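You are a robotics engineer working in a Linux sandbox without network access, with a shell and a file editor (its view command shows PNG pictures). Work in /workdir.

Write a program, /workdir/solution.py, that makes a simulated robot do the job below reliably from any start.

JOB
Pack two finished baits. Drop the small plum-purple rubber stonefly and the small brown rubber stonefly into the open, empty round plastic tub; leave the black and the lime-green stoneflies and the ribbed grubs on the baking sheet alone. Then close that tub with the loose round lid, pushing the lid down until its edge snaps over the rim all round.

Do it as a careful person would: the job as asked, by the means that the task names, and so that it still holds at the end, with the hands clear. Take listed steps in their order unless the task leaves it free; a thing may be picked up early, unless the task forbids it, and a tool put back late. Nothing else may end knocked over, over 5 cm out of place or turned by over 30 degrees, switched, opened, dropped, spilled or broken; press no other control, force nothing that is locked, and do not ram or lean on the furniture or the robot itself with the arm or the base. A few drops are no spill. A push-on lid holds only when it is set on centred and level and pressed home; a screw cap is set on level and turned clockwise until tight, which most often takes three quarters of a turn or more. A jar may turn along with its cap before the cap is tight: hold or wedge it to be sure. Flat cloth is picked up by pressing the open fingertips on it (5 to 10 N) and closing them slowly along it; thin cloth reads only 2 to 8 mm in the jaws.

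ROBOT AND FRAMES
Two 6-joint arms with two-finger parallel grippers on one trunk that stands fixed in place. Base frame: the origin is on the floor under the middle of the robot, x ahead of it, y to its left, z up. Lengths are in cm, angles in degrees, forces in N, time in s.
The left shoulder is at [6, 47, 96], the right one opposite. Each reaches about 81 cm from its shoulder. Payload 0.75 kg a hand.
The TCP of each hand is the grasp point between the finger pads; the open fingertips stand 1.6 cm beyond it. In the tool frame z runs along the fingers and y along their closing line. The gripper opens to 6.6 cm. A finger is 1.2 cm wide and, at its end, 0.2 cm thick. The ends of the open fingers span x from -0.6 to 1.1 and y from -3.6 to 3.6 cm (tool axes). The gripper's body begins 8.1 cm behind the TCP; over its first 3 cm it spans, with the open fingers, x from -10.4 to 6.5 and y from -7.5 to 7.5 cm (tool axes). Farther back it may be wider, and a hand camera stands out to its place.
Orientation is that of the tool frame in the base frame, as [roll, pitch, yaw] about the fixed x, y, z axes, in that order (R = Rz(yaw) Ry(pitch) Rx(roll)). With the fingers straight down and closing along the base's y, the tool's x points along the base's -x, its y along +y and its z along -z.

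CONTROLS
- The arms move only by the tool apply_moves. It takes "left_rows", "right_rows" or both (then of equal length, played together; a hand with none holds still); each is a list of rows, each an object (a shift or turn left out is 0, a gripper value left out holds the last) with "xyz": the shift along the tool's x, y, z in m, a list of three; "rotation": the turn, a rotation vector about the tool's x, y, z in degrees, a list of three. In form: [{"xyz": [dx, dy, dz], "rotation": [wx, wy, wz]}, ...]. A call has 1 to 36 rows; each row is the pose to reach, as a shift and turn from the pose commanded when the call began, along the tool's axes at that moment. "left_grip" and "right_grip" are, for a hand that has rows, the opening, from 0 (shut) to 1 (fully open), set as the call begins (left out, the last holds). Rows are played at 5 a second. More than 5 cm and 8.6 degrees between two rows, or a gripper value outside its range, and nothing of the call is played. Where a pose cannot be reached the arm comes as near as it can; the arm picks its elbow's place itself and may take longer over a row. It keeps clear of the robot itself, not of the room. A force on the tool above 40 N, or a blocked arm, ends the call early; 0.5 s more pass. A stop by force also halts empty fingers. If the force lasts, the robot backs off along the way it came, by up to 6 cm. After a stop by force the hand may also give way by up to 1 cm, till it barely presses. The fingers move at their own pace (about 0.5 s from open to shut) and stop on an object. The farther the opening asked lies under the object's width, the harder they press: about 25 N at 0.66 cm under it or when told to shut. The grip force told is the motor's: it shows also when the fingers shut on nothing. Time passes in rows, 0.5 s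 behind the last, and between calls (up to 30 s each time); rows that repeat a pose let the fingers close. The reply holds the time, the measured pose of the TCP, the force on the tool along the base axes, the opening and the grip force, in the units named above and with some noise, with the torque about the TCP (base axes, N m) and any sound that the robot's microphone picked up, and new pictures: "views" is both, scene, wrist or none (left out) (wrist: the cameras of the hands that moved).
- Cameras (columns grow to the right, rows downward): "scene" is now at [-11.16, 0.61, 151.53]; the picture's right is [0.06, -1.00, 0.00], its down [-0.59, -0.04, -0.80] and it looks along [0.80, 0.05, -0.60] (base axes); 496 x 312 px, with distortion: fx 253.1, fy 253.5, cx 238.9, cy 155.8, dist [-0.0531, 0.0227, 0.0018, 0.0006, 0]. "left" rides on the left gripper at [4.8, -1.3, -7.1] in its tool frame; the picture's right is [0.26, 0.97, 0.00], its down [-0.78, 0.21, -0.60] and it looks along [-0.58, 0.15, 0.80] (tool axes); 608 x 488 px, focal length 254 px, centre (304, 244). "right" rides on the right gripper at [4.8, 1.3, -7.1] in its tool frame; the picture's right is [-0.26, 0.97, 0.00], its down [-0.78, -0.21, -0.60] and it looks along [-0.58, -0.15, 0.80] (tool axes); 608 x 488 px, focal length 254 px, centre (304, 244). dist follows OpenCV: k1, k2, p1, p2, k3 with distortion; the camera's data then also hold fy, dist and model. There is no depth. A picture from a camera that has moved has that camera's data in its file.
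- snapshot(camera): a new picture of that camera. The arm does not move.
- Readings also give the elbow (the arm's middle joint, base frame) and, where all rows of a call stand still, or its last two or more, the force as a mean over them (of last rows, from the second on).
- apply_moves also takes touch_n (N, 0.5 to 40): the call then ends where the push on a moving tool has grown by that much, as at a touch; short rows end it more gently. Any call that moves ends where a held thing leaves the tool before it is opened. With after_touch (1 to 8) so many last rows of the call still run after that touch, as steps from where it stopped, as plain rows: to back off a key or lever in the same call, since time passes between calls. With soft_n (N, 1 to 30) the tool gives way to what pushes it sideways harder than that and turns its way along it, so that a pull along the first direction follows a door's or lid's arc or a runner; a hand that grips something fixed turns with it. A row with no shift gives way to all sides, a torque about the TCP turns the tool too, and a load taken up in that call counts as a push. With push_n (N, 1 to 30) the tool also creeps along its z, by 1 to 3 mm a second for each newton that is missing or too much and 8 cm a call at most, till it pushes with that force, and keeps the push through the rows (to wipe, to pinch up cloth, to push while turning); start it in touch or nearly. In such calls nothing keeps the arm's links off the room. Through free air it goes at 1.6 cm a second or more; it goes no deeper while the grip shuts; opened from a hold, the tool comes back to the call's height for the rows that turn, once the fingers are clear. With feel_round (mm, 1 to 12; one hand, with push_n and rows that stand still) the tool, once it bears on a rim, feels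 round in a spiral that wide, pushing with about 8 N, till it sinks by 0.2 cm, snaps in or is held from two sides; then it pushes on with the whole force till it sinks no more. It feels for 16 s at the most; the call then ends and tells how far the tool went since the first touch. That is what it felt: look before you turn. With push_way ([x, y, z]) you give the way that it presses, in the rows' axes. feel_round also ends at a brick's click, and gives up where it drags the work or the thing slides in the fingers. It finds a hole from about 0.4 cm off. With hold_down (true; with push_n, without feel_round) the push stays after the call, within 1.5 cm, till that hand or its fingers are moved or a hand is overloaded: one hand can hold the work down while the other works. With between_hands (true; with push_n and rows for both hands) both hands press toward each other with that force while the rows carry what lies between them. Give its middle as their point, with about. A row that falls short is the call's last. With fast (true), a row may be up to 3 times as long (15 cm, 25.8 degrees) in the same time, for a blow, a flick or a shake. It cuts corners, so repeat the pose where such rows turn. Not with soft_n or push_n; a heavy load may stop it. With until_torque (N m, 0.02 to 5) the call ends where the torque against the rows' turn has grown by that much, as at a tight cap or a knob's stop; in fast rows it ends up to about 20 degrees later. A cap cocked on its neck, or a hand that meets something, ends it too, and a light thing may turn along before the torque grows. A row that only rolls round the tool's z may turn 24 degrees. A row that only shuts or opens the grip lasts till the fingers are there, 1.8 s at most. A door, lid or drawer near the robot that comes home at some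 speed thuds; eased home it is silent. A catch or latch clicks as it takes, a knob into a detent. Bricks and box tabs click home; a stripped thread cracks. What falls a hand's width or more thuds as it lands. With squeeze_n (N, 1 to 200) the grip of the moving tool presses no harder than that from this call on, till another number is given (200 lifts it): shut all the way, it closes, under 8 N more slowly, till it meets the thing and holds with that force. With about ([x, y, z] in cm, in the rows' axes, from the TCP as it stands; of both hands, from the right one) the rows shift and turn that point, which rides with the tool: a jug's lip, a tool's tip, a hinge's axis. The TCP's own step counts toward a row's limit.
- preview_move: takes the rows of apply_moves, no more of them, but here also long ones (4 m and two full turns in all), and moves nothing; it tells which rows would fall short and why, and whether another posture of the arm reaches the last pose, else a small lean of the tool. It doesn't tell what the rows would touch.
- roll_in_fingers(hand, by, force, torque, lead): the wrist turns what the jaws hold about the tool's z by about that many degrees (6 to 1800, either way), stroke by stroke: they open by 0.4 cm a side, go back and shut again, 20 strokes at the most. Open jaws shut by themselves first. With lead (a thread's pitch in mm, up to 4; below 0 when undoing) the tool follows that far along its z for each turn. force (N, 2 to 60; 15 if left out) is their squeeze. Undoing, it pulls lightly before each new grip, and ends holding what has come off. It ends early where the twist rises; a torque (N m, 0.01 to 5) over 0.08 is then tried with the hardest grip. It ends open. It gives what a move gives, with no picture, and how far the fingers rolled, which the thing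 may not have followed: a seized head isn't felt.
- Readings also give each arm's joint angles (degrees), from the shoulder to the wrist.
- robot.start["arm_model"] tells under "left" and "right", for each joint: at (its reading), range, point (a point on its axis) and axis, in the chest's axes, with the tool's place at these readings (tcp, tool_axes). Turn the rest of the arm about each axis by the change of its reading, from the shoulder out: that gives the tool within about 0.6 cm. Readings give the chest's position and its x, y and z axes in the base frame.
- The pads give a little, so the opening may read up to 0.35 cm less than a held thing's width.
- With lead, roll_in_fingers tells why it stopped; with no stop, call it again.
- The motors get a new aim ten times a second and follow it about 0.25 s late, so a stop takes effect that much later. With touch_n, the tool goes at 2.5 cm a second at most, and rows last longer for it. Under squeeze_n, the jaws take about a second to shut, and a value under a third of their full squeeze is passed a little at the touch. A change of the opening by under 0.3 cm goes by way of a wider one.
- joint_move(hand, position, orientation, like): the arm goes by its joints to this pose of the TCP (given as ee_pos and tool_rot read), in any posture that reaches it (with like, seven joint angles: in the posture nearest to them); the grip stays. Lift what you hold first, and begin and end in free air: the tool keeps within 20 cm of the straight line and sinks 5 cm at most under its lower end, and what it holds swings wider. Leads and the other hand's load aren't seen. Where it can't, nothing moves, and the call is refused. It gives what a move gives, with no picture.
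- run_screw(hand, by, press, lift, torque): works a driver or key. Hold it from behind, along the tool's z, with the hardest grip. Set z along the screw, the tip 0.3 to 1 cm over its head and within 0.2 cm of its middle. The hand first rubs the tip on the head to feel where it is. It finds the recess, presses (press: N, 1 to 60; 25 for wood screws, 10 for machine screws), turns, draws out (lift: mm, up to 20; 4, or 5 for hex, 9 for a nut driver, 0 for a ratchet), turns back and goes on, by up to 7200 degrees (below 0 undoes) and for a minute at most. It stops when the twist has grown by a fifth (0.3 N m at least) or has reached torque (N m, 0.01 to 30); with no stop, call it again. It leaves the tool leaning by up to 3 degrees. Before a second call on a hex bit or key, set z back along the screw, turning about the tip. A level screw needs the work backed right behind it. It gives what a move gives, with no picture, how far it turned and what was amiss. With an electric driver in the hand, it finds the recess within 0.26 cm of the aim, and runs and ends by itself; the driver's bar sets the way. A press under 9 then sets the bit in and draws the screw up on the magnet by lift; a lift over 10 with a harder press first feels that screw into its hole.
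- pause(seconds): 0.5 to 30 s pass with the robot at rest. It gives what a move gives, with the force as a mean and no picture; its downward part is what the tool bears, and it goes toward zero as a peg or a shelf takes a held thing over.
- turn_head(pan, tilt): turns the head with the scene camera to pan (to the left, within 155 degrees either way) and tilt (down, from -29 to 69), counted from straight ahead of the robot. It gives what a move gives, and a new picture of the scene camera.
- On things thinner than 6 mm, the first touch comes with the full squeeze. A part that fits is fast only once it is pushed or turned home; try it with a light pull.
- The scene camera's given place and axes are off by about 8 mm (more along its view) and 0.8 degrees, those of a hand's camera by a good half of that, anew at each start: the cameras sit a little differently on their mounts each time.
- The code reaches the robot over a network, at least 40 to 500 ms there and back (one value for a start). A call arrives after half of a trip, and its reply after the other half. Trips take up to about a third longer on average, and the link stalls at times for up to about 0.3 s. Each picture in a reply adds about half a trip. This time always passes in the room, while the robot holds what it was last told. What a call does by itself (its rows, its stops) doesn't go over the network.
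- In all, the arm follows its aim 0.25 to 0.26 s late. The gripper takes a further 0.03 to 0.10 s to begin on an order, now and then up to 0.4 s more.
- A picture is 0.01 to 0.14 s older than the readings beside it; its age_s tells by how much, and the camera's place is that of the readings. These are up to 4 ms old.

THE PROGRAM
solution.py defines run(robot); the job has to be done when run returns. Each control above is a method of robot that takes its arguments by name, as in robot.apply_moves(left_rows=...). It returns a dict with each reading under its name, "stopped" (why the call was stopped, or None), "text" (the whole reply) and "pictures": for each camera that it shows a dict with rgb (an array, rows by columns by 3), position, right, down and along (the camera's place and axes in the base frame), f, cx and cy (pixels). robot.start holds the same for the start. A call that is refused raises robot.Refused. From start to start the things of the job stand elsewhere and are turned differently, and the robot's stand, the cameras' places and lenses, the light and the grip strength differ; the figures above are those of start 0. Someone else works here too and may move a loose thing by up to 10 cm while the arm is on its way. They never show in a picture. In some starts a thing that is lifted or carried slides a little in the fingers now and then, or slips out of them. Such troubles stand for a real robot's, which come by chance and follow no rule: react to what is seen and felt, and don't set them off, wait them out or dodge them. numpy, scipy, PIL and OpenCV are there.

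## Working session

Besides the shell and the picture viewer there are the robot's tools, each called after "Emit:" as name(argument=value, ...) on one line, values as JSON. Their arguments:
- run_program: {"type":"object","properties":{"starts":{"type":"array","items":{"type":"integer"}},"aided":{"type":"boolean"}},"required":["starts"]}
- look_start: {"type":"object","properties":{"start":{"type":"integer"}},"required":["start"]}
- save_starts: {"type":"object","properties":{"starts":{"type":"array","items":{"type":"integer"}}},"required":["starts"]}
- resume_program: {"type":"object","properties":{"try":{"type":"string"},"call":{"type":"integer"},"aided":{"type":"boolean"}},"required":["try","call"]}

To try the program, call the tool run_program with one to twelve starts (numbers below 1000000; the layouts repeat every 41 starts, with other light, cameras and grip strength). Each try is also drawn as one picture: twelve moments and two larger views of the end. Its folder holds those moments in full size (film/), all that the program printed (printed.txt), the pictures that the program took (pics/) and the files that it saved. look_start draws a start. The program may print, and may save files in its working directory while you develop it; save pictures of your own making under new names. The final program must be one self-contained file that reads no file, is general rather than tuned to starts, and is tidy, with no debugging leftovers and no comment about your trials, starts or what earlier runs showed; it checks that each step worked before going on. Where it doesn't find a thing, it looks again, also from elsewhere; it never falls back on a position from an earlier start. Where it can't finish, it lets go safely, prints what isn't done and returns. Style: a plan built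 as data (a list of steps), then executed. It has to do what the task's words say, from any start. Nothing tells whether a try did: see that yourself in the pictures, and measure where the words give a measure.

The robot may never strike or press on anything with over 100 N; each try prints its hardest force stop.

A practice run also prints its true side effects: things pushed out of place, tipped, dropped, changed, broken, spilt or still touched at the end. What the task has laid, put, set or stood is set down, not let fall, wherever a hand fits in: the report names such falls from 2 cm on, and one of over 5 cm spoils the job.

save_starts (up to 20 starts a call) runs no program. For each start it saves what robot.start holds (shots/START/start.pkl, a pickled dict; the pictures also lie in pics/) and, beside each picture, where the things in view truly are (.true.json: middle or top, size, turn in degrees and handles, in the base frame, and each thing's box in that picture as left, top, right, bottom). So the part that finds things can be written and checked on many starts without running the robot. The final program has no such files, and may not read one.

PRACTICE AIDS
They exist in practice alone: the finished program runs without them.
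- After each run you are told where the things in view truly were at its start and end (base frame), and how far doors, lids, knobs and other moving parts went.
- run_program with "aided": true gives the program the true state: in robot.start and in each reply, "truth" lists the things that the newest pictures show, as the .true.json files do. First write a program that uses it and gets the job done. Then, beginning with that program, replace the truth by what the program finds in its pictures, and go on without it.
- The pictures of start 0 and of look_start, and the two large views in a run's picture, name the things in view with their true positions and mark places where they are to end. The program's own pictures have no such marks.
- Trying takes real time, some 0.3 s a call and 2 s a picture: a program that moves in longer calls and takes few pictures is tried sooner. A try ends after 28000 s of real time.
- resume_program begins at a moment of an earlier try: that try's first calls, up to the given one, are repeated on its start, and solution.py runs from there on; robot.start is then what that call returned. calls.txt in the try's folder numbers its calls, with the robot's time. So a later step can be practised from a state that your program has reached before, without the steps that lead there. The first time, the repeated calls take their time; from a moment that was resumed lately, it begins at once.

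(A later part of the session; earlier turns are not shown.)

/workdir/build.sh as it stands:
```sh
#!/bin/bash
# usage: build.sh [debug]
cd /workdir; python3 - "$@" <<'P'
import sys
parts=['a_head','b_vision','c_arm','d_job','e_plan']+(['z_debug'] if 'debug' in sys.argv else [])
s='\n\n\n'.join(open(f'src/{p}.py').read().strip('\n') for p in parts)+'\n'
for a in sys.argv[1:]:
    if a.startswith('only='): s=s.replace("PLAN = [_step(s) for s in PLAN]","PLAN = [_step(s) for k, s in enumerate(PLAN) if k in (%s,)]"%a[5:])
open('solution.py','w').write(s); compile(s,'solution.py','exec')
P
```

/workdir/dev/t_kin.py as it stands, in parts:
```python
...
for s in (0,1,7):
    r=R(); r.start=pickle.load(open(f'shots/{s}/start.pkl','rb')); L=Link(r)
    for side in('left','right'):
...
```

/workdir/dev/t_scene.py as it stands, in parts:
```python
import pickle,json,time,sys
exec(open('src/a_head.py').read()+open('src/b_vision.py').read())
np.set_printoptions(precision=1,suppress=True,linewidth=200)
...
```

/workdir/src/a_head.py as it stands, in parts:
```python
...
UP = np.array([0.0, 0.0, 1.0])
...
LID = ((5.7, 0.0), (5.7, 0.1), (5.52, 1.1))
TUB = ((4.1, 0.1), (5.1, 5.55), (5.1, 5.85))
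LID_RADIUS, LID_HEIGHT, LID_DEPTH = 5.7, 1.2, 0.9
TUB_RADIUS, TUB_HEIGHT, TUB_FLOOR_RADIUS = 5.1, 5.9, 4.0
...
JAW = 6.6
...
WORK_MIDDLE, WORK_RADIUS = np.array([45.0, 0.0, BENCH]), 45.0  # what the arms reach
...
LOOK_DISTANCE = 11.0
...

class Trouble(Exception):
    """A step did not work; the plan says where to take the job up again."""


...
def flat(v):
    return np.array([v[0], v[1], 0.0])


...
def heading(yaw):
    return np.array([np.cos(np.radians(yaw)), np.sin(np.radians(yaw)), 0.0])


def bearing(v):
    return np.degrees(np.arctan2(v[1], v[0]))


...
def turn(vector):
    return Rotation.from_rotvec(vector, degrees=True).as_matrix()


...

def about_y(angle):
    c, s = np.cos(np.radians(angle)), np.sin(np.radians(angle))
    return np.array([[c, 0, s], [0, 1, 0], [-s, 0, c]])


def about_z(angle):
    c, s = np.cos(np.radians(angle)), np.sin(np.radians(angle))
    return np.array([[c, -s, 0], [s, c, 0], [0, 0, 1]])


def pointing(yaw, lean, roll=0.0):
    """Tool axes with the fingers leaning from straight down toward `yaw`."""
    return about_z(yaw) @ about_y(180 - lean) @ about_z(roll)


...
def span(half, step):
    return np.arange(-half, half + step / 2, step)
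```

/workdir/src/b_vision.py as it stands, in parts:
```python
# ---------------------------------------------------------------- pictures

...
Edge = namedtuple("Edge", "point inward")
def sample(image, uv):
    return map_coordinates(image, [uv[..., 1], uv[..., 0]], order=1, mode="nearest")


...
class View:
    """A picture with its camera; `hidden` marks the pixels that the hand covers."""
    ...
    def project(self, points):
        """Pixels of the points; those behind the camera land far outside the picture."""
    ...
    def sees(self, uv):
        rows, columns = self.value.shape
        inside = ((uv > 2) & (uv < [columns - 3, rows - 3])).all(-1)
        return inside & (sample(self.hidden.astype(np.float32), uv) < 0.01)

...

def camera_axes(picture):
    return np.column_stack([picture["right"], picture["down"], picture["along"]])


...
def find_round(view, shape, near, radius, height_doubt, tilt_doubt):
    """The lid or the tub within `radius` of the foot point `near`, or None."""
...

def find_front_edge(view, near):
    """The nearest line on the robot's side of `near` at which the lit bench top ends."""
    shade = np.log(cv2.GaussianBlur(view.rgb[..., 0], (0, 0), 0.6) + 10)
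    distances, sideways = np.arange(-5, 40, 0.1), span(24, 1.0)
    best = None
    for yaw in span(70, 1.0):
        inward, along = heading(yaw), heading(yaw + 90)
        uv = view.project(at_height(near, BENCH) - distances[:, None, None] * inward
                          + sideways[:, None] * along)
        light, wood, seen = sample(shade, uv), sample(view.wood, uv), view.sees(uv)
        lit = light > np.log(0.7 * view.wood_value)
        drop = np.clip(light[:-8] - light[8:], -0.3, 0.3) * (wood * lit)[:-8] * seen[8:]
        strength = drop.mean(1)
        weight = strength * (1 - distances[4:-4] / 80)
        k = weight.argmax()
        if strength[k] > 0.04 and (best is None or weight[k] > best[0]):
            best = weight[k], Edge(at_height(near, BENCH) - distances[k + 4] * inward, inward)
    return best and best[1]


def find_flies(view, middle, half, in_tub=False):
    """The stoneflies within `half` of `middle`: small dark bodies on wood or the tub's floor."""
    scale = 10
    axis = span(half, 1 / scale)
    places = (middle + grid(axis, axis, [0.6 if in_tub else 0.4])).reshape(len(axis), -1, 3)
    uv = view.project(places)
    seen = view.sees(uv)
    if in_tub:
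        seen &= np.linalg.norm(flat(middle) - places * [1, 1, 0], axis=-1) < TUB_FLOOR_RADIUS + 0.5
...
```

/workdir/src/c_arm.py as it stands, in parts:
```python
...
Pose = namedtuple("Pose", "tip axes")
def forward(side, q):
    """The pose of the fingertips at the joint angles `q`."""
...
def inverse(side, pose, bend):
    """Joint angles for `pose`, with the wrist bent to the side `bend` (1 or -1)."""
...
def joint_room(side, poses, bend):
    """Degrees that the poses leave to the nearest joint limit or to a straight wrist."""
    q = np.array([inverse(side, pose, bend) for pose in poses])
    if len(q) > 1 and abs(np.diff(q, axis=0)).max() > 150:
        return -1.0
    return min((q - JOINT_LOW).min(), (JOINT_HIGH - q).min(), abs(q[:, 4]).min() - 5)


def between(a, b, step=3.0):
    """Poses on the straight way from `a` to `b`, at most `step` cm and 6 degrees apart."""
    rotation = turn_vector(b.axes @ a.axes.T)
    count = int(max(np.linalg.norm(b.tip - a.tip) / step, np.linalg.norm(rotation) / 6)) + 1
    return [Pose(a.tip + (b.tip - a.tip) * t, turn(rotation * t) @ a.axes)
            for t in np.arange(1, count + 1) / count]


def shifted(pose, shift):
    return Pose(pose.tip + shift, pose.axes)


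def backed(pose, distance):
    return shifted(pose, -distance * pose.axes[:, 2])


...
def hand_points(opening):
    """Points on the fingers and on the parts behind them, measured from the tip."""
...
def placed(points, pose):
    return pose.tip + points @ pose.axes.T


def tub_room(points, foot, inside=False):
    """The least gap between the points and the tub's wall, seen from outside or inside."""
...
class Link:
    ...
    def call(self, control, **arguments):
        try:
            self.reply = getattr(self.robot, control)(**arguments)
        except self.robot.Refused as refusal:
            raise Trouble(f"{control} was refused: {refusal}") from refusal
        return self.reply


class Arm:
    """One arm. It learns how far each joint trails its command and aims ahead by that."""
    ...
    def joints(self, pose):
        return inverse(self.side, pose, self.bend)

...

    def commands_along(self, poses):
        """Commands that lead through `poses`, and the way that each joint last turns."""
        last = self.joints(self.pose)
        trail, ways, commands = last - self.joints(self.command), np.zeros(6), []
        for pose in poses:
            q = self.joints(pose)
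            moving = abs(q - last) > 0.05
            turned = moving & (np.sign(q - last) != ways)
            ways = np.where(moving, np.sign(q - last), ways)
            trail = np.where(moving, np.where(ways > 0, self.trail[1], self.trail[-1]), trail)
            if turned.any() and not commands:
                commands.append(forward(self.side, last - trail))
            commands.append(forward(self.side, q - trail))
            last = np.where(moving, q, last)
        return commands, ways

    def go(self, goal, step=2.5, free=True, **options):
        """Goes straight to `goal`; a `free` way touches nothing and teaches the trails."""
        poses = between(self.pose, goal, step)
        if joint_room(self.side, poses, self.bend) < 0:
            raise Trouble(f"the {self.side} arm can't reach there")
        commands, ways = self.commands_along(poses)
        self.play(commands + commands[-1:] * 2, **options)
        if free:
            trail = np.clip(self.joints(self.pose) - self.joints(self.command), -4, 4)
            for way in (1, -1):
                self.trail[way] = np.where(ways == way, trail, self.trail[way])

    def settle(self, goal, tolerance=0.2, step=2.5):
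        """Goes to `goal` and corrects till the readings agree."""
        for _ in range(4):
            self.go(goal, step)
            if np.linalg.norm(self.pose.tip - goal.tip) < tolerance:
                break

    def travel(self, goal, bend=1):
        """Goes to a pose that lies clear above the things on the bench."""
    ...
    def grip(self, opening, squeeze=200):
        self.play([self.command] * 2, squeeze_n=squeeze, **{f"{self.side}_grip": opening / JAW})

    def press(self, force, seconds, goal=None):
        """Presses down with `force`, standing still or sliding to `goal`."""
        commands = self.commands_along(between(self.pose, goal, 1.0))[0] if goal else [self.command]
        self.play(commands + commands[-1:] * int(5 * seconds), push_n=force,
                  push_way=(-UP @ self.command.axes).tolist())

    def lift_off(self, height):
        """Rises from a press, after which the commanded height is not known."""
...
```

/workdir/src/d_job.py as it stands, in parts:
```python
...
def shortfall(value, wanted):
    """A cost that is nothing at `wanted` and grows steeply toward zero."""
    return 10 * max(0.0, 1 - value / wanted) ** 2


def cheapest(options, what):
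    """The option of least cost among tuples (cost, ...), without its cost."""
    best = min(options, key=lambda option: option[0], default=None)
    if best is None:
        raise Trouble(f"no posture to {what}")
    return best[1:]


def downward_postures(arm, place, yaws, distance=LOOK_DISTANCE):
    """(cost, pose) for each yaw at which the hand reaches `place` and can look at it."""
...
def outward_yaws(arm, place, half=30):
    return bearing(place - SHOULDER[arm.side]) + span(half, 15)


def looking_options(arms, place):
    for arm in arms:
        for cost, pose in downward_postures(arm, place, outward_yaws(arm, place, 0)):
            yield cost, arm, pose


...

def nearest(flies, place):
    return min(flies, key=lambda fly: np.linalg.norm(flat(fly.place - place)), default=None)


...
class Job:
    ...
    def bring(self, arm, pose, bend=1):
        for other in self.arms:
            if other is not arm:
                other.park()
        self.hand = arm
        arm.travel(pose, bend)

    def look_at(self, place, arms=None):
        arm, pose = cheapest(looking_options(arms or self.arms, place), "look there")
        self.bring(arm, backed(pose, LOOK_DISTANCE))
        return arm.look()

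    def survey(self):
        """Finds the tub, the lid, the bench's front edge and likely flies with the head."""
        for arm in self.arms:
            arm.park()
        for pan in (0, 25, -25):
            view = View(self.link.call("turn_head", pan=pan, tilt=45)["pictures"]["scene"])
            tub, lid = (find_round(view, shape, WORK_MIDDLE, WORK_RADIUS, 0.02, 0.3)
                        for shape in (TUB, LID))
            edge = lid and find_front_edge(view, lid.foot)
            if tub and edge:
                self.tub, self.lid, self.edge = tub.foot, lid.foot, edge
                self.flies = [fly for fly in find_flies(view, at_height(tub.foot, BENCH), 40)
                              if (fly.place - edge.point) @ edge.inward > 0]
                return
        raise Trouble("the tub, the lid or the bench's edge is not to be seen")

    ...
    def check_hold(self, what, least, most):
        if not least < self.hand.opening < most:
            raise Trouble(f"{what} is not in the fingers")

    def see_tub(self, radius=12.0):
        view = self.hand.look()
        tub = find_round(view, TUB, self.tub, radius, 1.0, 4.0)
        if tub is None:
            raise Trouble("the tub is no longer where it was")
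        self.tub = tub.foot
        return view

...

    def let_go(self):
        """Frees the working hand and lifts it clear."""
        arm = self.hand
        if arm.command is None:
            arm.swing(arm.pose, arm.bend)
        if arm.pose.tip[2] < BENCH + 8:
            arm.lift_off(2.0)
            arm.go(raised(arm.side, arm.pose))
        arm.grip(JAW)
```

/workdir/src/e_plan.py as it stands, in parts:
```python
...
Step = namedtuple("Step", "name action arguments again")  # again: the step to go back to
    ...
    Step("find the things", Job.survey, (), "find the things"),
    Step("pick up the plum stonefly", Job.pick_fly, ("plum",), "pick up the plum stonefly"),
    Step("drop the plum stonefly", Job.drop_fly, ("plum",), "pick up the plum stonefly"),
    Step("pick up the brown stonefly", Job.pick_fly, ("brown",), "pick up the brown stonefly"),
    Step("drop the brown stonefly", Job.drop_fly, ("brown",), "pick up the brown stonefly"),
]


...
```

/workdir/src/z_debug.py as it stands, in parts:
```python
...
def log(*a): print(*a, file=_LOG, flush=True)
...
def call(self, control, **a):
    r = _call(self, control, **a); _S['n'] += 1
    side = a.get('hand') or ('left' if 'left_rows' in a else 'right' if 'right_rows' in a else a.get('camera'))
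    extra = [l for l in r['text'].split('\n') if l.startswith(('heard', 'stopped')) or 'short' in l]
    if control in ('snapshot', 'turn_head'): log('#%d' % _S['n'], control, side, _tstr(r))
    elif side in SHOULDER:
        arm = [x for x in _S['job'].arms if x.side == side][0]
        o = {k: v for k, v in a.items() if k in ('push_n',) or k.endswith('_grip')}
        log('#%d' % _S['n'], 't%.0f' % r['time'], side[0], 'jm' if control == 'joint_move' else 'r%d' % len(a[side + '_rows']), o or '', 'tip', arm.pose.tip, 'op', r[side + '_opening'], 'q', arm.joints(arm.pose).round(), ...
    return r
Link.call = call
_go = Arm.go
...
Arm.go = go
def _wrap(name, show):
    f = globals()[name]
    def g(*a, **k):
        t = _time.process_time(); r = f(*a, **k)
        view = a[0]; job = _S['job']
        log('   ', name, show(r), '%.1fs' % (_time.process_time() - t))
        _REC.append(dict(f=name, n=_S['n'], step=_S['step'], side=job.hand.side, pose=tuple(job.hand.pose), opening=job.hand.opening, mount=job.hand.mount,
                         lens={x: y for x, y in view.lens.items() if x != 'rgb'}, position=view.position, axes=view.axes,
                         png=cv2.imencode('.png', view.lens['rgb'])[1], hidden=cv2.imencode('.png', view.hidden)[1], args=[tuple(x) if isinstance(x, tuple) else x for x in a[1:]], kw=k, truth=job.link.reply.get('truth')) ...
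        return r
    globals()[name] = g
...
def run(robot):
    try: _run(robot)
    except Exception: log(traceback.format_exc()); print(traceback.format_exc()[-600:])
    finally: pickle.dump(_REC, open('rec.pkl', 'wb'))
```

```bash
cd /workdir; python3 - <<'E'
s=open('/workdir/src/c_arm.py').read()
s=s.replace("self.reply = getattr(self.robot, control)(**arguments)","self.reply = {**self.reply, **getattr(self.robot, control)(**arguments)}")
open('/workdir/src/c_arm.py','w').write(s)
E
./build.sh debug; cat runs/010_start1/log.txt | head -20
```

```text
== find the things
#1 t1 l jm  tip [ 28.    21.05 117.05] op 6.6 q [-49.   3.  61.  -0. 116. -49.]
#2 t4 l r14  tip [ 29.83  47.17 116.14] op 6.6 q [  0. -18.  86.   0. 112.   0.]
     err [-0.17  0.17  0.14] [ 0.2 -0.5 -0.2]
#3 t5 r jm  tip [ 29.62 -46.99 114.24] op 6.61 q [  0. -19.  91.   0. 109.   0.]
#4 t7 r r4  tip [ 29.91 -47.   116.  ] op 6.61 q [ -0. -18.  86.   0. 112.  -0.]
     err [-0.09 -0.   -0.  ] [ 0.  -0.1  0.1]
#5 turn_head None pl[48.0, 14.9, 94.3] y144 tub[32.2, 14.1, 97.0] t0 br[45.3, 20.6, 94.3] y-118
    find_round [32.27 14.38 94.  ] axis [ 0. -0.] sup 1.00 0.9s
    find_round [42.17 -4.86 94.  ] axis [-0.1 -0. ] sup 1.00 0.7s
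    find_front_edge [25.87 -4.86 94.  ] 0.0 2.0s
    find_flies ['plum [17.6  1.4 94. ] y91 l4.5', 'brown [17.8 20.6 94. ] y90 l4.3', 'brown [ 19.4 -21.6  94. ] y178 l2.2', 'brown [19.8 13.6 94. ] y-178 l2.2', 'brown [25.3 34.7 94. ] y90 l4.4', 'brown [45.2 20.5 94. ] y59 l1.9', 'brown [47.6 15.4 94. ] y144 l3.3', 'brown [50.1 38.1 94. ] y-170 l2.5', 'brown [67.9 -5.1 94. ] y91 l2.7', 'brown [ 68.5 -12.6  94. ] y90 l3.5', 'brown [70.  -5.2 94. ] y90 l4.2', 'brown [ 70.6 -12.9  94. ] y95 l4.2', 'brown [72.1 -3.6 94. ] y89 l1.7'] 1.8s
== pick up the plum stonefly
#6 t18 l r17  tip [ 45.07  20.38 104.83] op 6.6 q [-34.  26.  53.  -0. 102.  -0.]
     err [-0.09 -0.14 -0.17] [0.  0.4 0.2]
#7 snapshot left pl[48.0, 14.9, 94.3] y144 tub[32.2, 14.1, 97.0] t0 br[45.3, 20.6, 94.3] y-118 lid[42.0, -5.0, 94.6] t0
Traceback (most recent call last):
  File "solution.py", line 913, in run
    try: _run(robot)
         ~~~~^^^^^^^
```

Emit:
run_program(starts=[1], aided=true)

```text
start 1: the program ran to its end; ended at 106 s after 58 calls; force stops 0; side effects: none; picture: runs/011_start1/film.png
truly, at the start (base frame, cm): plum stonefly middle [48.0, 14.9, 94.3], turned 144.0 degrees; bait tub middle [32.2, 14.1, 97.0], turned 81.0 degrees; brown stonefly middle [45.3, 20.6, 94.3], turned -118.0 degrees; jug cap middle [61.9, 17.0, 101.2], turned -90.0 degrees; tub lid middle [42.0, -5.0, 94.6], turned -90.0 degrees; tool drawer middle [43.6, -32.4, 83.5], slid to 0.0 (shut 0.0, open 30.0); tub lid middle [62.9, 14.7, 99.9], turned -90.0 degrees; hook drawer middle [43.6, 10.4, 83.5], slid to 0.0 (shut 0.0, open 30.0); plastisol puck middle [62.9, 14.7, 96.7], turned -90.0 degrees; bait tub middle [62.9, 14.7, 97.4], turned -90.0 degrees; chartreuse bottle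 cap middle [56.0, -82.0, 108.0], turned -90.0 degrees
truly, at the end (base frame, cm): plum stonefly middle [32.3, 13.1, 94.7], turned 129.0 degrees; bait tub middle [32.2, 14.1, 97.0], turned 81.0 degrees; brown stonefly middle [33.4, 14.7, 94.7], turned 129.0 degrees; tool drawer middle [43.6, -32.4, 83.5], slid to 0.0 (shut 0.0, open 30.0); chartreuse bottle cap middle [56.0, -82.0, 108.0], turned -90.0 degrees
truly, parts that move: tool drawer slides from 0 (shut) to 300 (open) mm: 0 at the start, 0 to 0 on the way, 0 at the end; hook drawer slides from 0 (shut) to 300 (open) mm: 0 at the start, 0 to 0 on the way, 0 at the end
done
```

```bash
cd /workdir; cat runs/011_start1/log.txt | cut -c1-200
```

```text
== find the things
#1 t1 l jm  tip [ 28.1   21.07 116.93] op 6.6 q [-49.   3.  61.   0. 116. -49.]
#2 t4 l r14  tip [ 29.82  46.99 116.12] op 6.6 q [ -0. -18.  86.   0. 112.  -0.]
     err [-0.18 -0.01  0.12] [ 0.  -0.3  0.2]
#3 t5 r jm  tip [ 29.62 -46.99 114.24] op 6.61 q [  0. -19.  91.   0. 109.   0.]
#4 t7 r r4  tip [ 29.92 -47.   115.97] op 6.61 q [ -0. -18.  86.   0. 112.  -0.]
     err [-0.08 -0.   -0.03] [ 0.  -0.1  0.1]
#5 turn_head None pl[48.0, 14.9, 94.3] y144 tub[32.2, 14.1, 97.0] t0 br[45.3, 20.6, 94.3] y-118
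    find_round [32.26 14.38 94.  ] axis [ 0. -0.] sup 1.00 0.9s
    find_round [42.15 -4.87 94.  ] axis [-0.1 -0. ] sup 1.00 0.6s
    find_front_edge [25.85 -4.59 94.  ] -1.0 2.1s
    find_flies ['plum [17.6  1.4 94. ] y91 l4.6', 'brown [17.9 20.6 94. ] y93 l4.1', 'brown [ 19.1 -21.6  94. ] y180 l2.6', 'brown [19.9 13.7 94. ] y-177 l2.0', 'brown [ 24.9 -16.5  94. ] y90 l3.6', '
== pick up the plum stonefly
#6 t18 l r18  tip [ 46.96  15.79 104.68] op 6.6 q [-37.  33.  41.   0. 101.   0.]
     err [ 0.05 -0.01 -0.28] [ 0.3  0.1 -0.4]
#7 snapshot left pl[48.0, 14.9, 94.3] y144 tub[32.2, 14.1, 97.0] t0 br[45.3, 20.6, 94.3] y-118 lid[42.0, -5.0, 94.6] t0
    mount_offset (array([-0.3 ,  0.12,  0.02]), np.float32(0.5616765)) 0.3s
    find_flies ['brown [44.9 19.6 94. ] y57 l2.2', 'plum [47.2 14.6 94. ] y143 l3.0'] 0.1s
#8 t21 l r4  tip [ 46.44  15.11 104.9 ] op 6.6 q [-38.  33.  40.   0. 102.  -2.]
     err [-0.04 -0.09 -0.06] [0.1 0.2 0.1]
#9 snapshot left pl[48.0, 14.9, 94.3] y144 tub[32.2, 14.1, 97.0] t0 br[45.3, 20.6, 94.3] y-118 lid[42.0, -5.0, 94.6] t0
    mount_offset (array([-0.3 ,  0.1 ,  0.06]), np.float32(0.5460219)) 0.3s
    find_flies ['brown [44.9 19.6 94. ] y59 l2.4', 'plum [47.3 14.6 94. ] y141 l3.2'] 0.1s
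#10 t23 l r2 {'left_grip': 0.4545454545454546} tip [ 46.4   15.05 104.94] op 2.99 q [-38.  33.  41.  -0. 102.  -2.]
#11 t25 l r7  tip [47.5  14.86 96.43] op 2.99 q [-38.  33.  57.   0.  86.  -1.]
     err [ 0.24  0.3  -1.07] [0.7 0.6 0.1]
#12 t26 l r4  tip [47.27 14.63 96.78] op 2.99 q [-38.  33.  56.   0.  87.  -1.]
     err [ 0.01  0.06 -0.72] [0.5 0.8 0.1]
#13 t28 l r4  tip [47.14 14.53 97.22] op 2.99 q [-38.  33.  56.   0.  87.  -2.]
     err [-0.12 -0.04 -0.28] [0.5 0.5 0.1]
#14 snapshot left pl[48.0, 14.9, 94.3] y144 tub[32.2, 14.1, 97.0] t0 br[45.3, 20.6, 94.3] y-118 lid[42.0, -5.0, 94.6] t0
    find_flies ['plum [47.3 14.9 94. ] y147 l4.0'] 0.0s
#15 t30 l r4  tip [47.33 14.55 95.96] op 2.99 q [-38.  32.  60.  -0.  83.  -1.]
     err [ 0.07 -0.3   0.46] [-0.6 -0.4  0.1]
#16 t31 l r4  tip [47.22 14.79 95.39] op 2.99 q [-38.  32.  61.  -0.  82.  -1.]
     err [-0.05 -0.07 -0.11] [-0.3  0.1  0.1]
#17 t34 l r11 {'push_n': 3} tip [47.22 14.85 94.21] op 2.99 q [-38.  31.  64.  -0.  79.  -1.]
#18 snapshot left pl[48.0, 14.9, 94.3] y144 tub[32.2, 14.1, 97.0] t0 br[45.3, 20.6, 94.3] y-118 lid[42.0, -5.0, 94.6] t0
    find_flies ['plum [47.5 14.7 94.2] y144 l4.1'] 0.0s
#19 t37 l r2 {'left_grip': 0.0} tip [47.21 14.97 94.2 ] op 0.66 q [-38.  31.  64.  -0.  79.  -1.]
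#20 t38 l r3  tip [47.17 15.   95.67] op 0.66 q [-38.  31.  61.  -0.  83.  -1.]
#21 t39 l r1  tip [47.19 14.98 96.32] op 0.66 q [-38.  31.  60.  -0.  84.  -1.]
#22 t40 l jm  tip [47.18 14.99 96.04] op 0.66 q [-38.  32.  60.  -0.  84.  -1.]
#23 t42 l r7  tip [ 46.45  15.33 105.44] op 0.66 q [-38.  32.  41.   0. 101.  -1.]
     err [-0.03  0.13  0.48] [-0.5 -0.5 -0.1]
== drop the plum stonefly
#24 t45 l r9  tip [ 32.16  14.53 108.48] op 0.66 q [-51.  13.  65.  -0. 101.  -0.]
     err [-0.1   0.15  0.49] [-0.7 -0.4  0.3]
#25 snapshot left pl[33.1, 14.4, 108.7] y130 tub[32.2, 14.1, 97.0] t0 br[45.3, 20.6, 94.3] y-118 lid[42.0, -5.0, 94.6] t0
    find_round [31.46 13.15 94.25] axis [0.9 2.1] sup 0.78 0.1s
    find_flies [] 0.0s
#26 t47 l r6  tip [ 31.57  13.06 101.94] op 0.66 q [-53.  14.  77.   0.  89.  -2.]
     err [ 0.1  -0.09  0.29] [-0.1 -0.2 -0. ]
#27 t49 l r4  tip [ 31.43  13.11 101.55] op 0.66 q [-53.  13.  78.   0.  89.  -2.]
     err [-0.03 -0.04 -0.1 ] [ 0.1 -0.1 -0. ]
#28 t51 l r10  tip [31.44 13.19 95.48] op 0.66 q [-53.  15.  88.   0.  78.  -2.]
     err [-0.02  0.04  0.03] [ 0.1 -0.1  0.1]
#29 t53 l r2 {'left_grip': 0.24242424242424246} tip [31.47 13.17 95.42] op 1.58 q [-53.  15.  88.  -0.  78.  -2.]
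#30 t55 l r10  tip [ 31.44  13.18 101.5 ] op 1.58 q [-53.  14.  78.   0.  89.  -2.]
     err [-0.02  0.03 -0.15] [0.4 0.2 0.1]
#31 t57 l r6  tip [ 32.17  14.48 108.07] op 1.58 q [-51.  13.  65.   0. 101.   0.]
     err [-0.09  0.1   0.07] [ 0. -0. -0.]
#32 t59 l r2 {'left_grip': 1.0} tip [ 32.28  14.44 108.02] op 6.58 q [-51.  14.  65.  -0. 101.   0.]
#33 snapshot left pl[32.3, 13.1, 94.7] y129 tub[32.2, 14.1, 97.0] t0 br[45.3, 20.6, 94.3] y-118 lid[42.0, -5.0, 94.6] t0
    mount_offset (array([-0.28,  0.12,  0.04]), np.float32(0.64183444)) 0.3s
    find_round [31.43 13.19 94.21] axis [1.1 2.1] sup 0.95 0.1s
    find_flies ['plum [31.2 12.7 94.2] y128 l2.7'] 0.0s
== pick up the brown stonefly
#34 t62 l r9  tip [ 45.11  19.71 104.99] op 6.58 q [-35.  27.  51.   0. 102.   0.]
     err [ 0.19  0.12 -0.01] [0.  0.  0.1]
#35 snapshot left tub[32.2, 14.1, 97.0] t0 br[45.3, 20.6, 94.3] y-118 lid[42.0, -5.0, 94.6] t0
    mount_offset (array([-0.3 ,  0.08,  0.02]), np.float32(0.5179453)) 0.3s
    find_flies ['brown [44.8 19.6 94. ] y54 l2.4'] 0.1s
#36 t68 l r18  tip [ 44.81  19.48 104.76] op 6.58 q [-35.  25.  53.  -0. 101. -89.]
     err [-0.01 -0.13 -0.24] [ 0.1  0.3 -0. ]
#37 snapshot left tub[32.2, 14.1, 97.0] t0 br[45.3, 20.6, 94.3] y-118 lid[42.0, -5.0, 94.6] t0
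    mount_offset (array([-0.24,  0.02,  0.04]), np.float32(0.41893372)) 0.2s
    find_flies ['brown [44.7 19.5 94. ] y61 l2.2'] 0.0s
#38 t70 l r2 {'left_grip': 0.4545454545454546} tip [ 44.77  19.51 104.72] op 3.01 q [-35.  25.  54.  -0. 101. -89.]
#39 t71 l r6  tip [44.73 19.5  97.23] op 3.01 q [-35.  24.  70.   0.  86. -89.]
     err [-0.01  0.03 -0.27] [ 0.  -0.1 -0.3]
#40 snapshot left tub[32.2, 14.1, 97.0] t0 br[45.3, 20.6, 94.3] y-118 lid[42.0, -5.0, 94.6] t0
    find_flies ['brown [44.9 19.6 94. ] y67 l2.3'] 0.0s
#41 t73 l r4  tip [44.78 19.56 95.44] op 3.01 q [-35.  25.  73.   0.  83. -89.]
     err [-0.09 -0.08 -0.06] [ 0.2  0.3 -0.1]
#42 t76 l r11 {'push_n': 3} tip [44.87 19.6  94.1 ] op 2.93 q [-35.  25.  75.  -0.  80. -89.]
#43 snapshot left tub[32.2, 14.1, 97.0] t0 br[45.3, 20.6, 94.3] y-118 lid[42.0, -5.0, 94.6] t0
    find_flies ['brown [45.  19.9 94.1] y76 l2.8'] 0.0s
#44 t79 l r2 {'left_grip': 0.0} tip [44.88 19.59 94.08] op 0.59 q [-35.  25.  75.   0.  80. -89.]
#45 t80 l r3  tip [44.69 19.71 95.35] op 0.59 q [-35.  25.  72.  -0.  84. -89.]
#46 t81 l r1  tip [44.66 19.7  95.9 ] op 0.59 q [-35.  25.  71.  -0.  85. -89.]
#47 t82 l jm  tip [44.68 19.72 95.7 ] op 0.59 q [-35.  25.  71.  -0.  85. -89.]
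#48 t84 l r7  tip [ 44.78  19.61 105.13] op 0.6 q [-35.  25.  53.  -0. 102. -89.]
     err [-0.04  0.    0.13] [-0.1 -0.  -0. ]
== drop the brown stonefly
#49 t89 l r21  tip [ 31.42  13.13 108.52] op 0.6 q [-53.  14.  63.  -0. 102.  -0.]
     err [-0.01 -0.05  0.3 ] [-0.5 -0.3  0.4]
#50 snapshot left pl[32.3, 13.1, 94.7] y129 tub[32.2, 14.1, 97.0] t0 br[32.7, 12.6, 108.8] y129 lid[42.0, -5.0, 94.6] t0
    find_round [31.44 13.13 94.14] axis [0.6 2.4] sup 0.82 0.1s
    find_flies ['plum [31.2 12.6 94.1] y128 l2.9'] 0.0s
#51 t91 l r6  tip [ 30.95  14.2  101.64] op 0.6 q [-53.  11.  81.  -0.  88.   1.]
     err [0.01 0.07 0.1 ] [-0.1 -0.1 -0.3]
#52 t94 l r9  tip [30.98 14.14 95.82] op 0.6 q [-53.  13.  90.  -0.  77.   0.]
     err [0.04 0.01 0.08] [-0.2 -0.1 -0. ]
#53 t95 l r2 {'left_grip': 0.24242424242424246} tip [30.98 14.22 95.72] op 1.62 q [-53.  13.  90.   0.  77.   0.]
#54 t98 l r9  tip [ 30.86  14.11 101.49] op 1.62 q [-53.  11.  81.  -0.  88.   0.]
     err [-0.09 -0.02 -0.04] [0.  0.1 0.1]
#55 t100 l r6  tip [ 31.39  13.15 108.2 ] op 1.62 q [-53.  15.  63.  -0. 102.  -0.]
     err [-0.04 -0.04 -0.01] [0.  0.1 0.1]
#56 t101 l r2 {'left_grip': 1.0} tip [ 31.42  13.1  108.29] op 6.58 q [-53.  15.  63.   0. 103.  -0.]
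#57 snapshot left pl[32.3, 13.1, 94.7] y129 tub[32.2, 14.1, 97.0] t0 br[33.4, 14.7, 94.7] y129 lid[42.0, -5.0, 94.6] t0
    mount_offset (array([-0.32,  0.12,  0.06]), np.float32(0.6817182)) 0.2s
    find_round [31.43 13.12 94.13] axis [1.  2.2] sup 1.00 0.1s
    find_flies ['plum [31.3 12.5 94.1] y128 l3.2', 'brown [32.5 13.9 94.1] y125 l1.8'] 0.0s
#58 t106 l r17  tip [ 29.71  46.91 116.28] op 6.58 q [ -0. -19.  86.  -0. 112.  -0.]
     err [-0.29 -0.09  0.28] [-0.1 -1.   0.1]
```

```bash
cd /workdir; python3 - <<'E'
s=open('src/c_arm.py').read()
a=s.index("    def commands_along"); b=s.index("    def settle")
s=s[:a]+'''    def commands_along(self, poses):
        """Commands that lead through `poses`, and each joint's last run in one direction."""
        last = self.joints(self.pose)
        trail, runs, commands = last - self.joints(self.command), np.zeros(6), []
        rising, falling = np.minimum(self.trail[1], trail), np.maximum(self.trail[-1], trail)
        for pose in poses:
            q = self.joints(pose)
            change = np.where(abs(q - last) > 0.05, q - last, 0)
            runs = np.where(change * runs < 0, change, runs + change)
            trail = np.select([change > 0, change < 0], [rising, falling], trail)
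            if not commands:
                commands.append(forward(self.side, last - trail))
            commands.append(forward(self.side, q - trail))
            last = last + change
        return commands, runs

    def go(self, goal, step=2.5, free=True):
        """Goes straight to `goal`; a `free` way touches nothing and teaches the trails."""
        poses = between(self.pose, goal, step)
        if joint_room(self.side, poses, self.bend) < 0:
            raise Trouble(f"the {self.side} arm can't reach there")
        commands, runs = self.commands_along(poses)
        self.play(commands + commands[-1:] * 2)
        if free:
            trail = np.clip(self.joints(self.pose) - self.joints(self.command), -4, 4)
            for way in (1, -1):
                self.trail[way] = np.where(way * runs > 0.6, trail, self.trail[way])

'''+s[b:]
open('src/c_arm.py','w').write(s)

s=open('src/b_vision.py').read()
a=s.index("def find_front_edge"); b=s.index("def find_flies")
s=s[:a]+'''def find_front_edge(view, near, yaws, farthest):
    """The nearest line on the robot's side of `near` at which the lit bench top ends."""
    shade = np.log(cv2.GaussianBlur(view.rgb[..., 0], (0, 0), 0.6) + 10)
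    distances, sideways = np.arange(-1, farthest, 0.1), span(24, 1.0)
    best = None
    for yaw in yaws:
        inward, along = heading(yaw), heading(yaw + 90)
        uv = view.project(near - distances[:, None, None] * inward + sideways[:, None] * along)
        light, wood, seen = sample(shade, uv), sample(view.wood, uv), view.sees(uv)
        seen = seen[:-8] & seen[8:]
        lit = wood * (light > np.log(0.7 * view.wood_value))
        drop = np.clip(light[:-8] - light[8:], -0.3, 0.3) * lit[:-8] * seen
        strength = drop.sum(1) / (seen.sum(1) + 10)
        weight = np.convolve(strength, np.ones(7) / 7, "same") * (1 - distances[4:-4] / 80)
        k = weight.argmax()
        if strength[k] > 0.035 and (best is None or weight[k] > best[0]):
            best = weight[k], Edge(near - distances[k + 4] * inward, inward)
    return best and best[1]


'''+s[b:]
s=s.replace('''

def camera_axes''','''
    def level_by(self, thing):
        """Turns the camera about the foot of `thing` so that this stands upright."""
        rotation = tilt_to(thing.axis).T
        self.position = thing.foot + rotation @ (self.position - thing.foot)
        self.axes = rotation @ self.axes


def camera_axes''')
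open('src/b_vision.py','w').write(s)

s=open('src/a_head.py').read()
s=s.replace('''def about_y''','''def tilt_to(axis):
    """The small rotation that takes the upright to `axis`."""
    return turn(np.degrees(np.cross(UP, axis)))


def about_y''')
s=s.replace('''

class Trouble''','''SLIDE_OPENING, PRESS_OPENING, LID_RELEASE_OPENING = 2.6, 5.3, 2.2
BRINK = 2.1  # how far the lid's middle stays on the bench when its rim hangs over
BITE = 1.7  # how far the fingertips reach over the lid's rim
PINCH_PITCH, HOOK_PITCH = 6, 18
OVERSHOOT, HOOK_DEPTH = 1.2, 0.55  # of the lid's far skirt, beyond and below the tub's rim


class Trouble''')
open('src/a_head.py','w').write(s)

s=open('src/d_job.py').read()
s=s.replace("find_front_edge(view, lid.foot)","find_front_edge(view, lid.foot, span(70, 1.0), 40)")
s=s.replace('''def nearest(''','''def slide_options(arms, start, end, tub):
    fingers, body = hand_points(SLIDE_OPENING)
    for arm in arms:
        for cost, pose in downward_postures(arm, start, outward_yaws(arm, start), 7.0):
            way = [pose] + between(pose, Pose(end, pose.axes), 5.0)
            room = min(tub_room(placed(np.vstack([fingers, body]), at), tub) for at in way)
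            yield cost + shortfall(room, 2.0) + shortfall(joint_room(arm.side, way, 1), 10), arm, pose


def edgewise(side, yaw, pitch):
    """Tool axes with the jaws one over the other and the camera on the upper side."""
    return pointing(yaw, 90 - pitch, 90 if side == "right" else -90)


def pinch_pose(side, lid, yaw):
    return Pose(lid + (BITE - LID_RADIUS) * heading(yaw) + 1.4 * UP,
                edgewise(side, yaw, PINCH_PITCH))


def hook_pose(side, tub, yaw, reach=LID_RADIUS - BITE):
    """Where the hand holds the lid's far skirt just beyond the rim; `reach`: tip to middle."""
    skirt = tub + (LID_RADIUS + OVERSHOOT) * heading(yaw) + (TUB_HEIGHT - HOOK_DEPTH) * UP
    axes = edgewise(side, yaw, HOOK_PITCH)
    upper = axes[:, 1] * np.sign(axes[2, 1])
    return Pose(skirt + LID_HEIGHT / 2 * upper - (reach + LID_RADIUS) * axes[:, 2], axes)


def overlooking(pose):
    """The pose from which an edgewise hand sees the lid or the tub ahead of it."""
    return shifted(backed(pose, 4.0), 7.0 * UP)


def carry_options(arms, lids, tub, inward):
    """Ways to pinch the lid at one of the places `lids` and hook it on the tub."""
    normal = bearing(inward)
    for arm, bend in product(arms, (1, -1)):
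        hooks = []
        for yaw in normal + span(60, 10):
            hook = hook_pose(arm.side, tub, yaw)
            room = joint_room(arm.side, [overlooking(hook), hook, backed(hook, 6)], bend)
            if room > 5:
                hooks.append((shortfall(room, 30), yaw, hook))
        for (lid_cost, lid), skew in product(lids, span(30, 10)):
            pinch = pinch_pose(arm.side, lid, normal + skew)
            poses = [backed(pinch, 5), pinch, overlooking(pinch)]
            room = joint_room(arm.side, poses, bend)
            if room < 5 or not hooks:
                continue
            gap = min(tub_room(placed(np.vstack(hand_points(JAW)), pose), tub) for pose in poses)
            cost, yaw, hook = min(hooks, key=lambda h: h[0] + abs(h[1] - normal - skew) / 100)
            room = min(room, joint_room(arm.side, between(poses[2], overlooking(hook), 8), bend))
            cost += (lid_cost + shortfall(room, 30) + shortfall(gap, 3.0) + (skew / 35) ** 2
                     + shortfall(backed(pinch, 27).tip[0] + 12, 10))
            yield cost, arm, bend, lid, normal + skew, yaw


def nearest(''')
s=s.replace('''    def let_go''','''    def see_lid(self, radius=12.0, tilt_doubt=4.0):
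        view = self.hand.look()
        lid = find_round(view, LID, self.lid, radius, 1.0, tilt_doubt)
        if lid is None:
            raise Trouble("the lid is no longer where it was")
        self.lid = lid.foot
        return view, lid

    def depth_of(self, place):
        return (place - self.edge.point) @ self.edge.inward

    def brink_places(self):
        """(cost, place) for the places at the bench's edge to which the lid can be slid."""
        inward = self.edge.inward
        for aside in span(16, 4):
            place = self.lid + (BRINK - self.depth_of(self.lid)) * inward + aside * np.cross(
                UP, inward)
            gap = np.linalg.norm(flat(self.tub) - np.linspace(flat(self.lid), flat(place), 12)[1:],
                                 axis=1).min() - LID_RADIUS - TUB_FLOOR_RADIUS
            yield (aside / 12) ** 2 + 3 * shortfall(gap, 4.0), place

    def slide_lid(self, shift):
        """Slides the lid under the fingertips, which stay well on the bench's side."""
        start = self.lid + 2.0 * self.edge.inward + LID_HEIGHT * UP
        arm, pose = cheapest(slide_options([self.hand], start, start + shift, self.tub),
                             "slide the lid")
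        arm.travel(backed(pose, 7.0))
        arm.grip(SLIDE_OPENING)
        arm.settle(shifted(pose, 1.5 * UP), 0.4)
        arm.press(4, 2.0)
        arm.press(4, 0.6, shifted(arm.pose, shift))
        arm.lift_off(2.0)
        self.lid = self.lid + shift

    def slide_lid_to_edge(self):
        """First near the edge, then, with both in one close picture, over it."""
        for _ in range(6):
            aim = self.lid
            close = self.depth_of(aim) < 10
            self.look_at(aim - 2 * close * self.edge.inward, picture=False)
            self.hand.grip(JAW)
            view, lid = self.see_lid()
            if np.linalg.norm(flat(self.lid - aim)) > 3.5:
                continue
            if not close:
                _, _, place, _, _ = cheapest(carry_options(
                    self.arms, list(self.brink_places()), self.tub, self.edge.inward), "take the lid")
                self.slide_lid(place + 4 * self.edge.inward - self.lid)
                continue
            view.level_by(lid)
            edge = find_front_edge(view, self.lid, bearing(self.edge.inward) + span(6, 1.0), 15)
            if edge is None:
                raise Trouble("the bench's edge is not to be seen")
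            self.edge = edge
            if self.depth_of(self.lid) < BRINK + 0.5:
                return
            self.slide_lid((BRINK - self.depth_of(self.lid)) * edge.inward)
        raise Trouble("the lid does not follow the fingers")

    def pinch_lid(self):
        arm, bend, _, yaw, self.hook_yaw = cheapest(carry_options(
            self.arms, [(0, self.lid)], self.tub, self.edge.inward), "pinch the lid")
        self.bring(arm, overlooking(pinch_pose(arm.side, self.lid, yaw)), bend)
        arm.grip(JAW)
        aim = self.lid
        _, lid = self.see_lid(5.0)
        pinch = pinch_pose(arm.side, lid.foot, yaw)
        pinch = Pose(pinch.tip, tilt_to(lid.axis) @ pinch.axes)
        arm.settle(backed(pinch, 4.0), 0.4)
        self.see_lid(2.0)
        arm.settle(pinch, 0.3, 1.0)
        self.held = (lid.foot + 1.0 * UP - arm.pose.tip) @ arm.pose.axes * [1, 0, 1]
        arm.look()
        arm.grip(0.0)
        self.check_hold("the lid", 0.7, 1.6)
        arm.go(shifted(arm.pose, 9 * UP + 2 * self.edge.inward))
        arm.look()
        self.check_hold("the lid", 0.7, 1.6)

    def hook_lid(self):
        arm, yaw = self.hand, self.hook_yaw

        def hook():
            pose = hook_pose(arm.side, self.tub, yaw, self.held[2])
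            rotation = tilt_to(self.upright)
            return Pose(self.tub + rotation @ (pose.tip - self.held[0] * pose.axes[:, 0] - self.tub),
                        rotation @ pose.axes)

        self.upright = UP
        arm.go(overlooking(hook()))
        self.see_tub()
        arm.settle(shifted(hook(), 2.5 * UP), 0.3)
        self.see_tub(2.0)
        self.check_hold("the lid", 0.7, 1.6)
        goal = hook()
        arm.settle(goal, 0.2, 0.7)
        arm.look()
        goal = shifted(goal, -(OVERSHOOT + 0.2) * heading(yaw))
        arm.go(goal, 0.4, free=False)
        arm.look()
        arm.grip(LID_RELEASE_OPENING)
        arm.look()
        arm.go(shifted(goal, -4 * heading(yaw) + 0.7 * UP), 0.5, free=False)
        arm.look()
        arm.go(overlooking(goal))
        arm.look()
        self.lid = self.tub + (TUB_HEIGHT - LID_DEPTH) * UP

    def press_lid(self):
        self.look_at(self.lid, picture=False)
        arm = self.hand
        arm.grip(JAW)
        view, lid = self.see_lid(5.0, 8.0)
        arm.grip(PRESS_OPENING)
        for roll in (0, 90):
            pose = Pose(self.lid + (LID_HEIGHT + 1.5) * UP, about_z(roll) @ arm.pose.axes)
            arm.settle(pose, 0.3)
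            arm.press(18, 3.0)
            arm.lift_off(3.0)
            self.see_lid(2.0, 8.0)

    def let_go''')
s=s.replace('''    def look_at(self, place, arms=None):
        arm, pose = cheapest(looking_options(arms or self.arms, place), "look there")
        self.bring(arm, backed(pose, LOOK_DISTANCE))
        return arm.look()''','''    def look_at(self, place, picture=True):
        arm, pose = cheapest(looking_options(self.arms, place), "look there")
        self.bring(arm, backed(pose, LOOK_DISTANCE))
        return picture and arm.look()''')
s=s.replace("        self.tub = tub.foot\n        return view","        self.tub, self.upright = tub.foot, tub.axis\n        return view")
open('src/d_job.py','w').write(s)

s=open('src/e_plan.py').read()
s=s.replace('''stonefly"),
]''','''stonefly"),
    Step("slide the lid over the edge", Job.slide_lid_to_edge, (), "slide the lid over the edge"),
    Step("pinch the lid", Job.pinch_lid, (), "slide the lid over the edge"),
    Step("hook the lid on the tub", Job.hook_lid, (), "slide the lid over the edge"),
    Step("press the lid home", Job.press_lid, (), "press the lid home"),
]''')
open('src/e_plan.py','w').write(s)

s=open('src/z_debug.py').read()
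s=s.replace("""def _wrap(name""","""_TR = []
_ca = Arm.commands_along
def ca(self, poses):
    c, r = _ca(self, poses); _S['runs'] = r; return c, r
Arm.commands_along = ca
_play = Arm.play
def play(self, commands, **o):
    q0, c0 = self.joints(self.pose), self.joints(self.command); _S['n0'] = _S['n']
    _play(self, commands, **o)
    _TR.append(dict(n=_S['n'], side=self.side, o=o, q0=q0, c0=c0, c=np.array([self.joints(c) for c in commands]), q=self.joints(self.pose), runs=_S.pop('runs', None)))
Arm.play = play
_look = Arm.look
def look(self):
    v = _look(self); _keep('look', v, (), {}); return v
Arm.look = look
def _keep(name, view, a, k):
    job = _S['job']
    _REC.append(dict(f=name, n=_S['n'], step=_S['step'], side=job.hand.side, pose=tuple(job.hand.pose), opening=job.hand.opening, mount=job.hand.mount,
                     lens={x: y for x, y in view.lens.items() if x != 'rgb'}, position=view.position, axes=view.axes, held=getattr(job, 'held', None),
                     hidden=cv2.imencode('.png', view.hidden)[1], args=[tuple(x) if isinstance(x, tuple) else x for x in a], kw=k, truth=job.link.reply.get('truth')))
def _wrap(name""")
a=s.index("        _REC.append(dict(f=name, n=_S['n'], step=_S['step'], side=job.hand.side, pose=tuple(job.hand.pose), opening=job.hand.opening, mount=job.hand.mount,\n                         lens"); b=s.index("        return r\n    globals")
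s=s[:a]+"        if name != 'mount_offset': _keep(name, view, a[1:], k)\n"+s[b:]
s=s.replace("pickle.dump(_REC, open('rec.pkl', 'wb'))","pickle.dump(_REC, open('rec.pkl', 'wb')); pickle.dump(_TR, open('tr.pkl', 'wb'))")
open('src/z_debug.py','w').write(s)
E
ls runs/011_start1/pics | head -12
cat > dev/t_plan.py <<'E'
import pickle,sys,time,json
exec(''.join(open('src/'+f+'.py').read()+'\n' for f in('a_head','b_vision','c_arm','d_job')))
np.set_printoptions(precision=1,suppress=True,linewidth=200)
class R: pass
for s in range(30):
    r=R(); r.start=pickle.load(open(f'shots/{s}/start.pkl','rb')); J=Job(r)
    v=View(r.start['pictures']['scene'])
    tub,lid=(find_round(v,sh,WORK_MIDDLE,WORK_RADIUS,0.02,0.3) for sh in (TUB,LID))
    J.tub,J.lid=tub.foot,lid.foot; J.edge=find_front_edge(v,lid.foot,span(70,1.0),40)
    t=time.time(); o=min(carry_options(J.arms,list(J.brink_places()),J.tub,J.edge.inward),key=lambda o:o[0])
    st=J.lid+2*J.edge.inward+1.2*UP; arm=cheapest(looking_options(J.arms,J.lid),'')[0]
    so=min(slide_options([arm],st,st+o[3]-J.lid,J.tub),key=lambda o:o[0])
    print(s,J.tub[:2],J.lid[:2],'d%.1f'%J.depth_of(J.lid),'cost %.1f'%o[0],o[1].side,o[2],o[3][:2],o[4],o[5],inverse(o[1].side,pinch_pose(o[1].side,o[3],o[4]),o[2]).round(),inverse(o[1].side,hook_pose(o[1].side,J.tub,o[5]),o[2]).round(),'| %s %.1f lean %.0f'%(arm.side[0],so[0],np.degrees(np.arccos(-so[2].axes[2,2]))),'%.1fs'%(time.time()-t))
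E
python3 dev/t_plan.py
```

```text
000_left.json
000_left.png
000_right.json
000_right.png
000_scene.json
000_scene.png
006_scene.json
006_scene.png
009_left.json
009_left.png
011_left.json
011_left.pngTraceback (most recent call last):
  File "/workdir/dev/t_plan.py", line 12, in <module>
    so=min(slide_options([arm],st,st+o[3]-J.lid,J.tub),key=lambda o:o[0])
ValueError: min() iterable argument is empty
```

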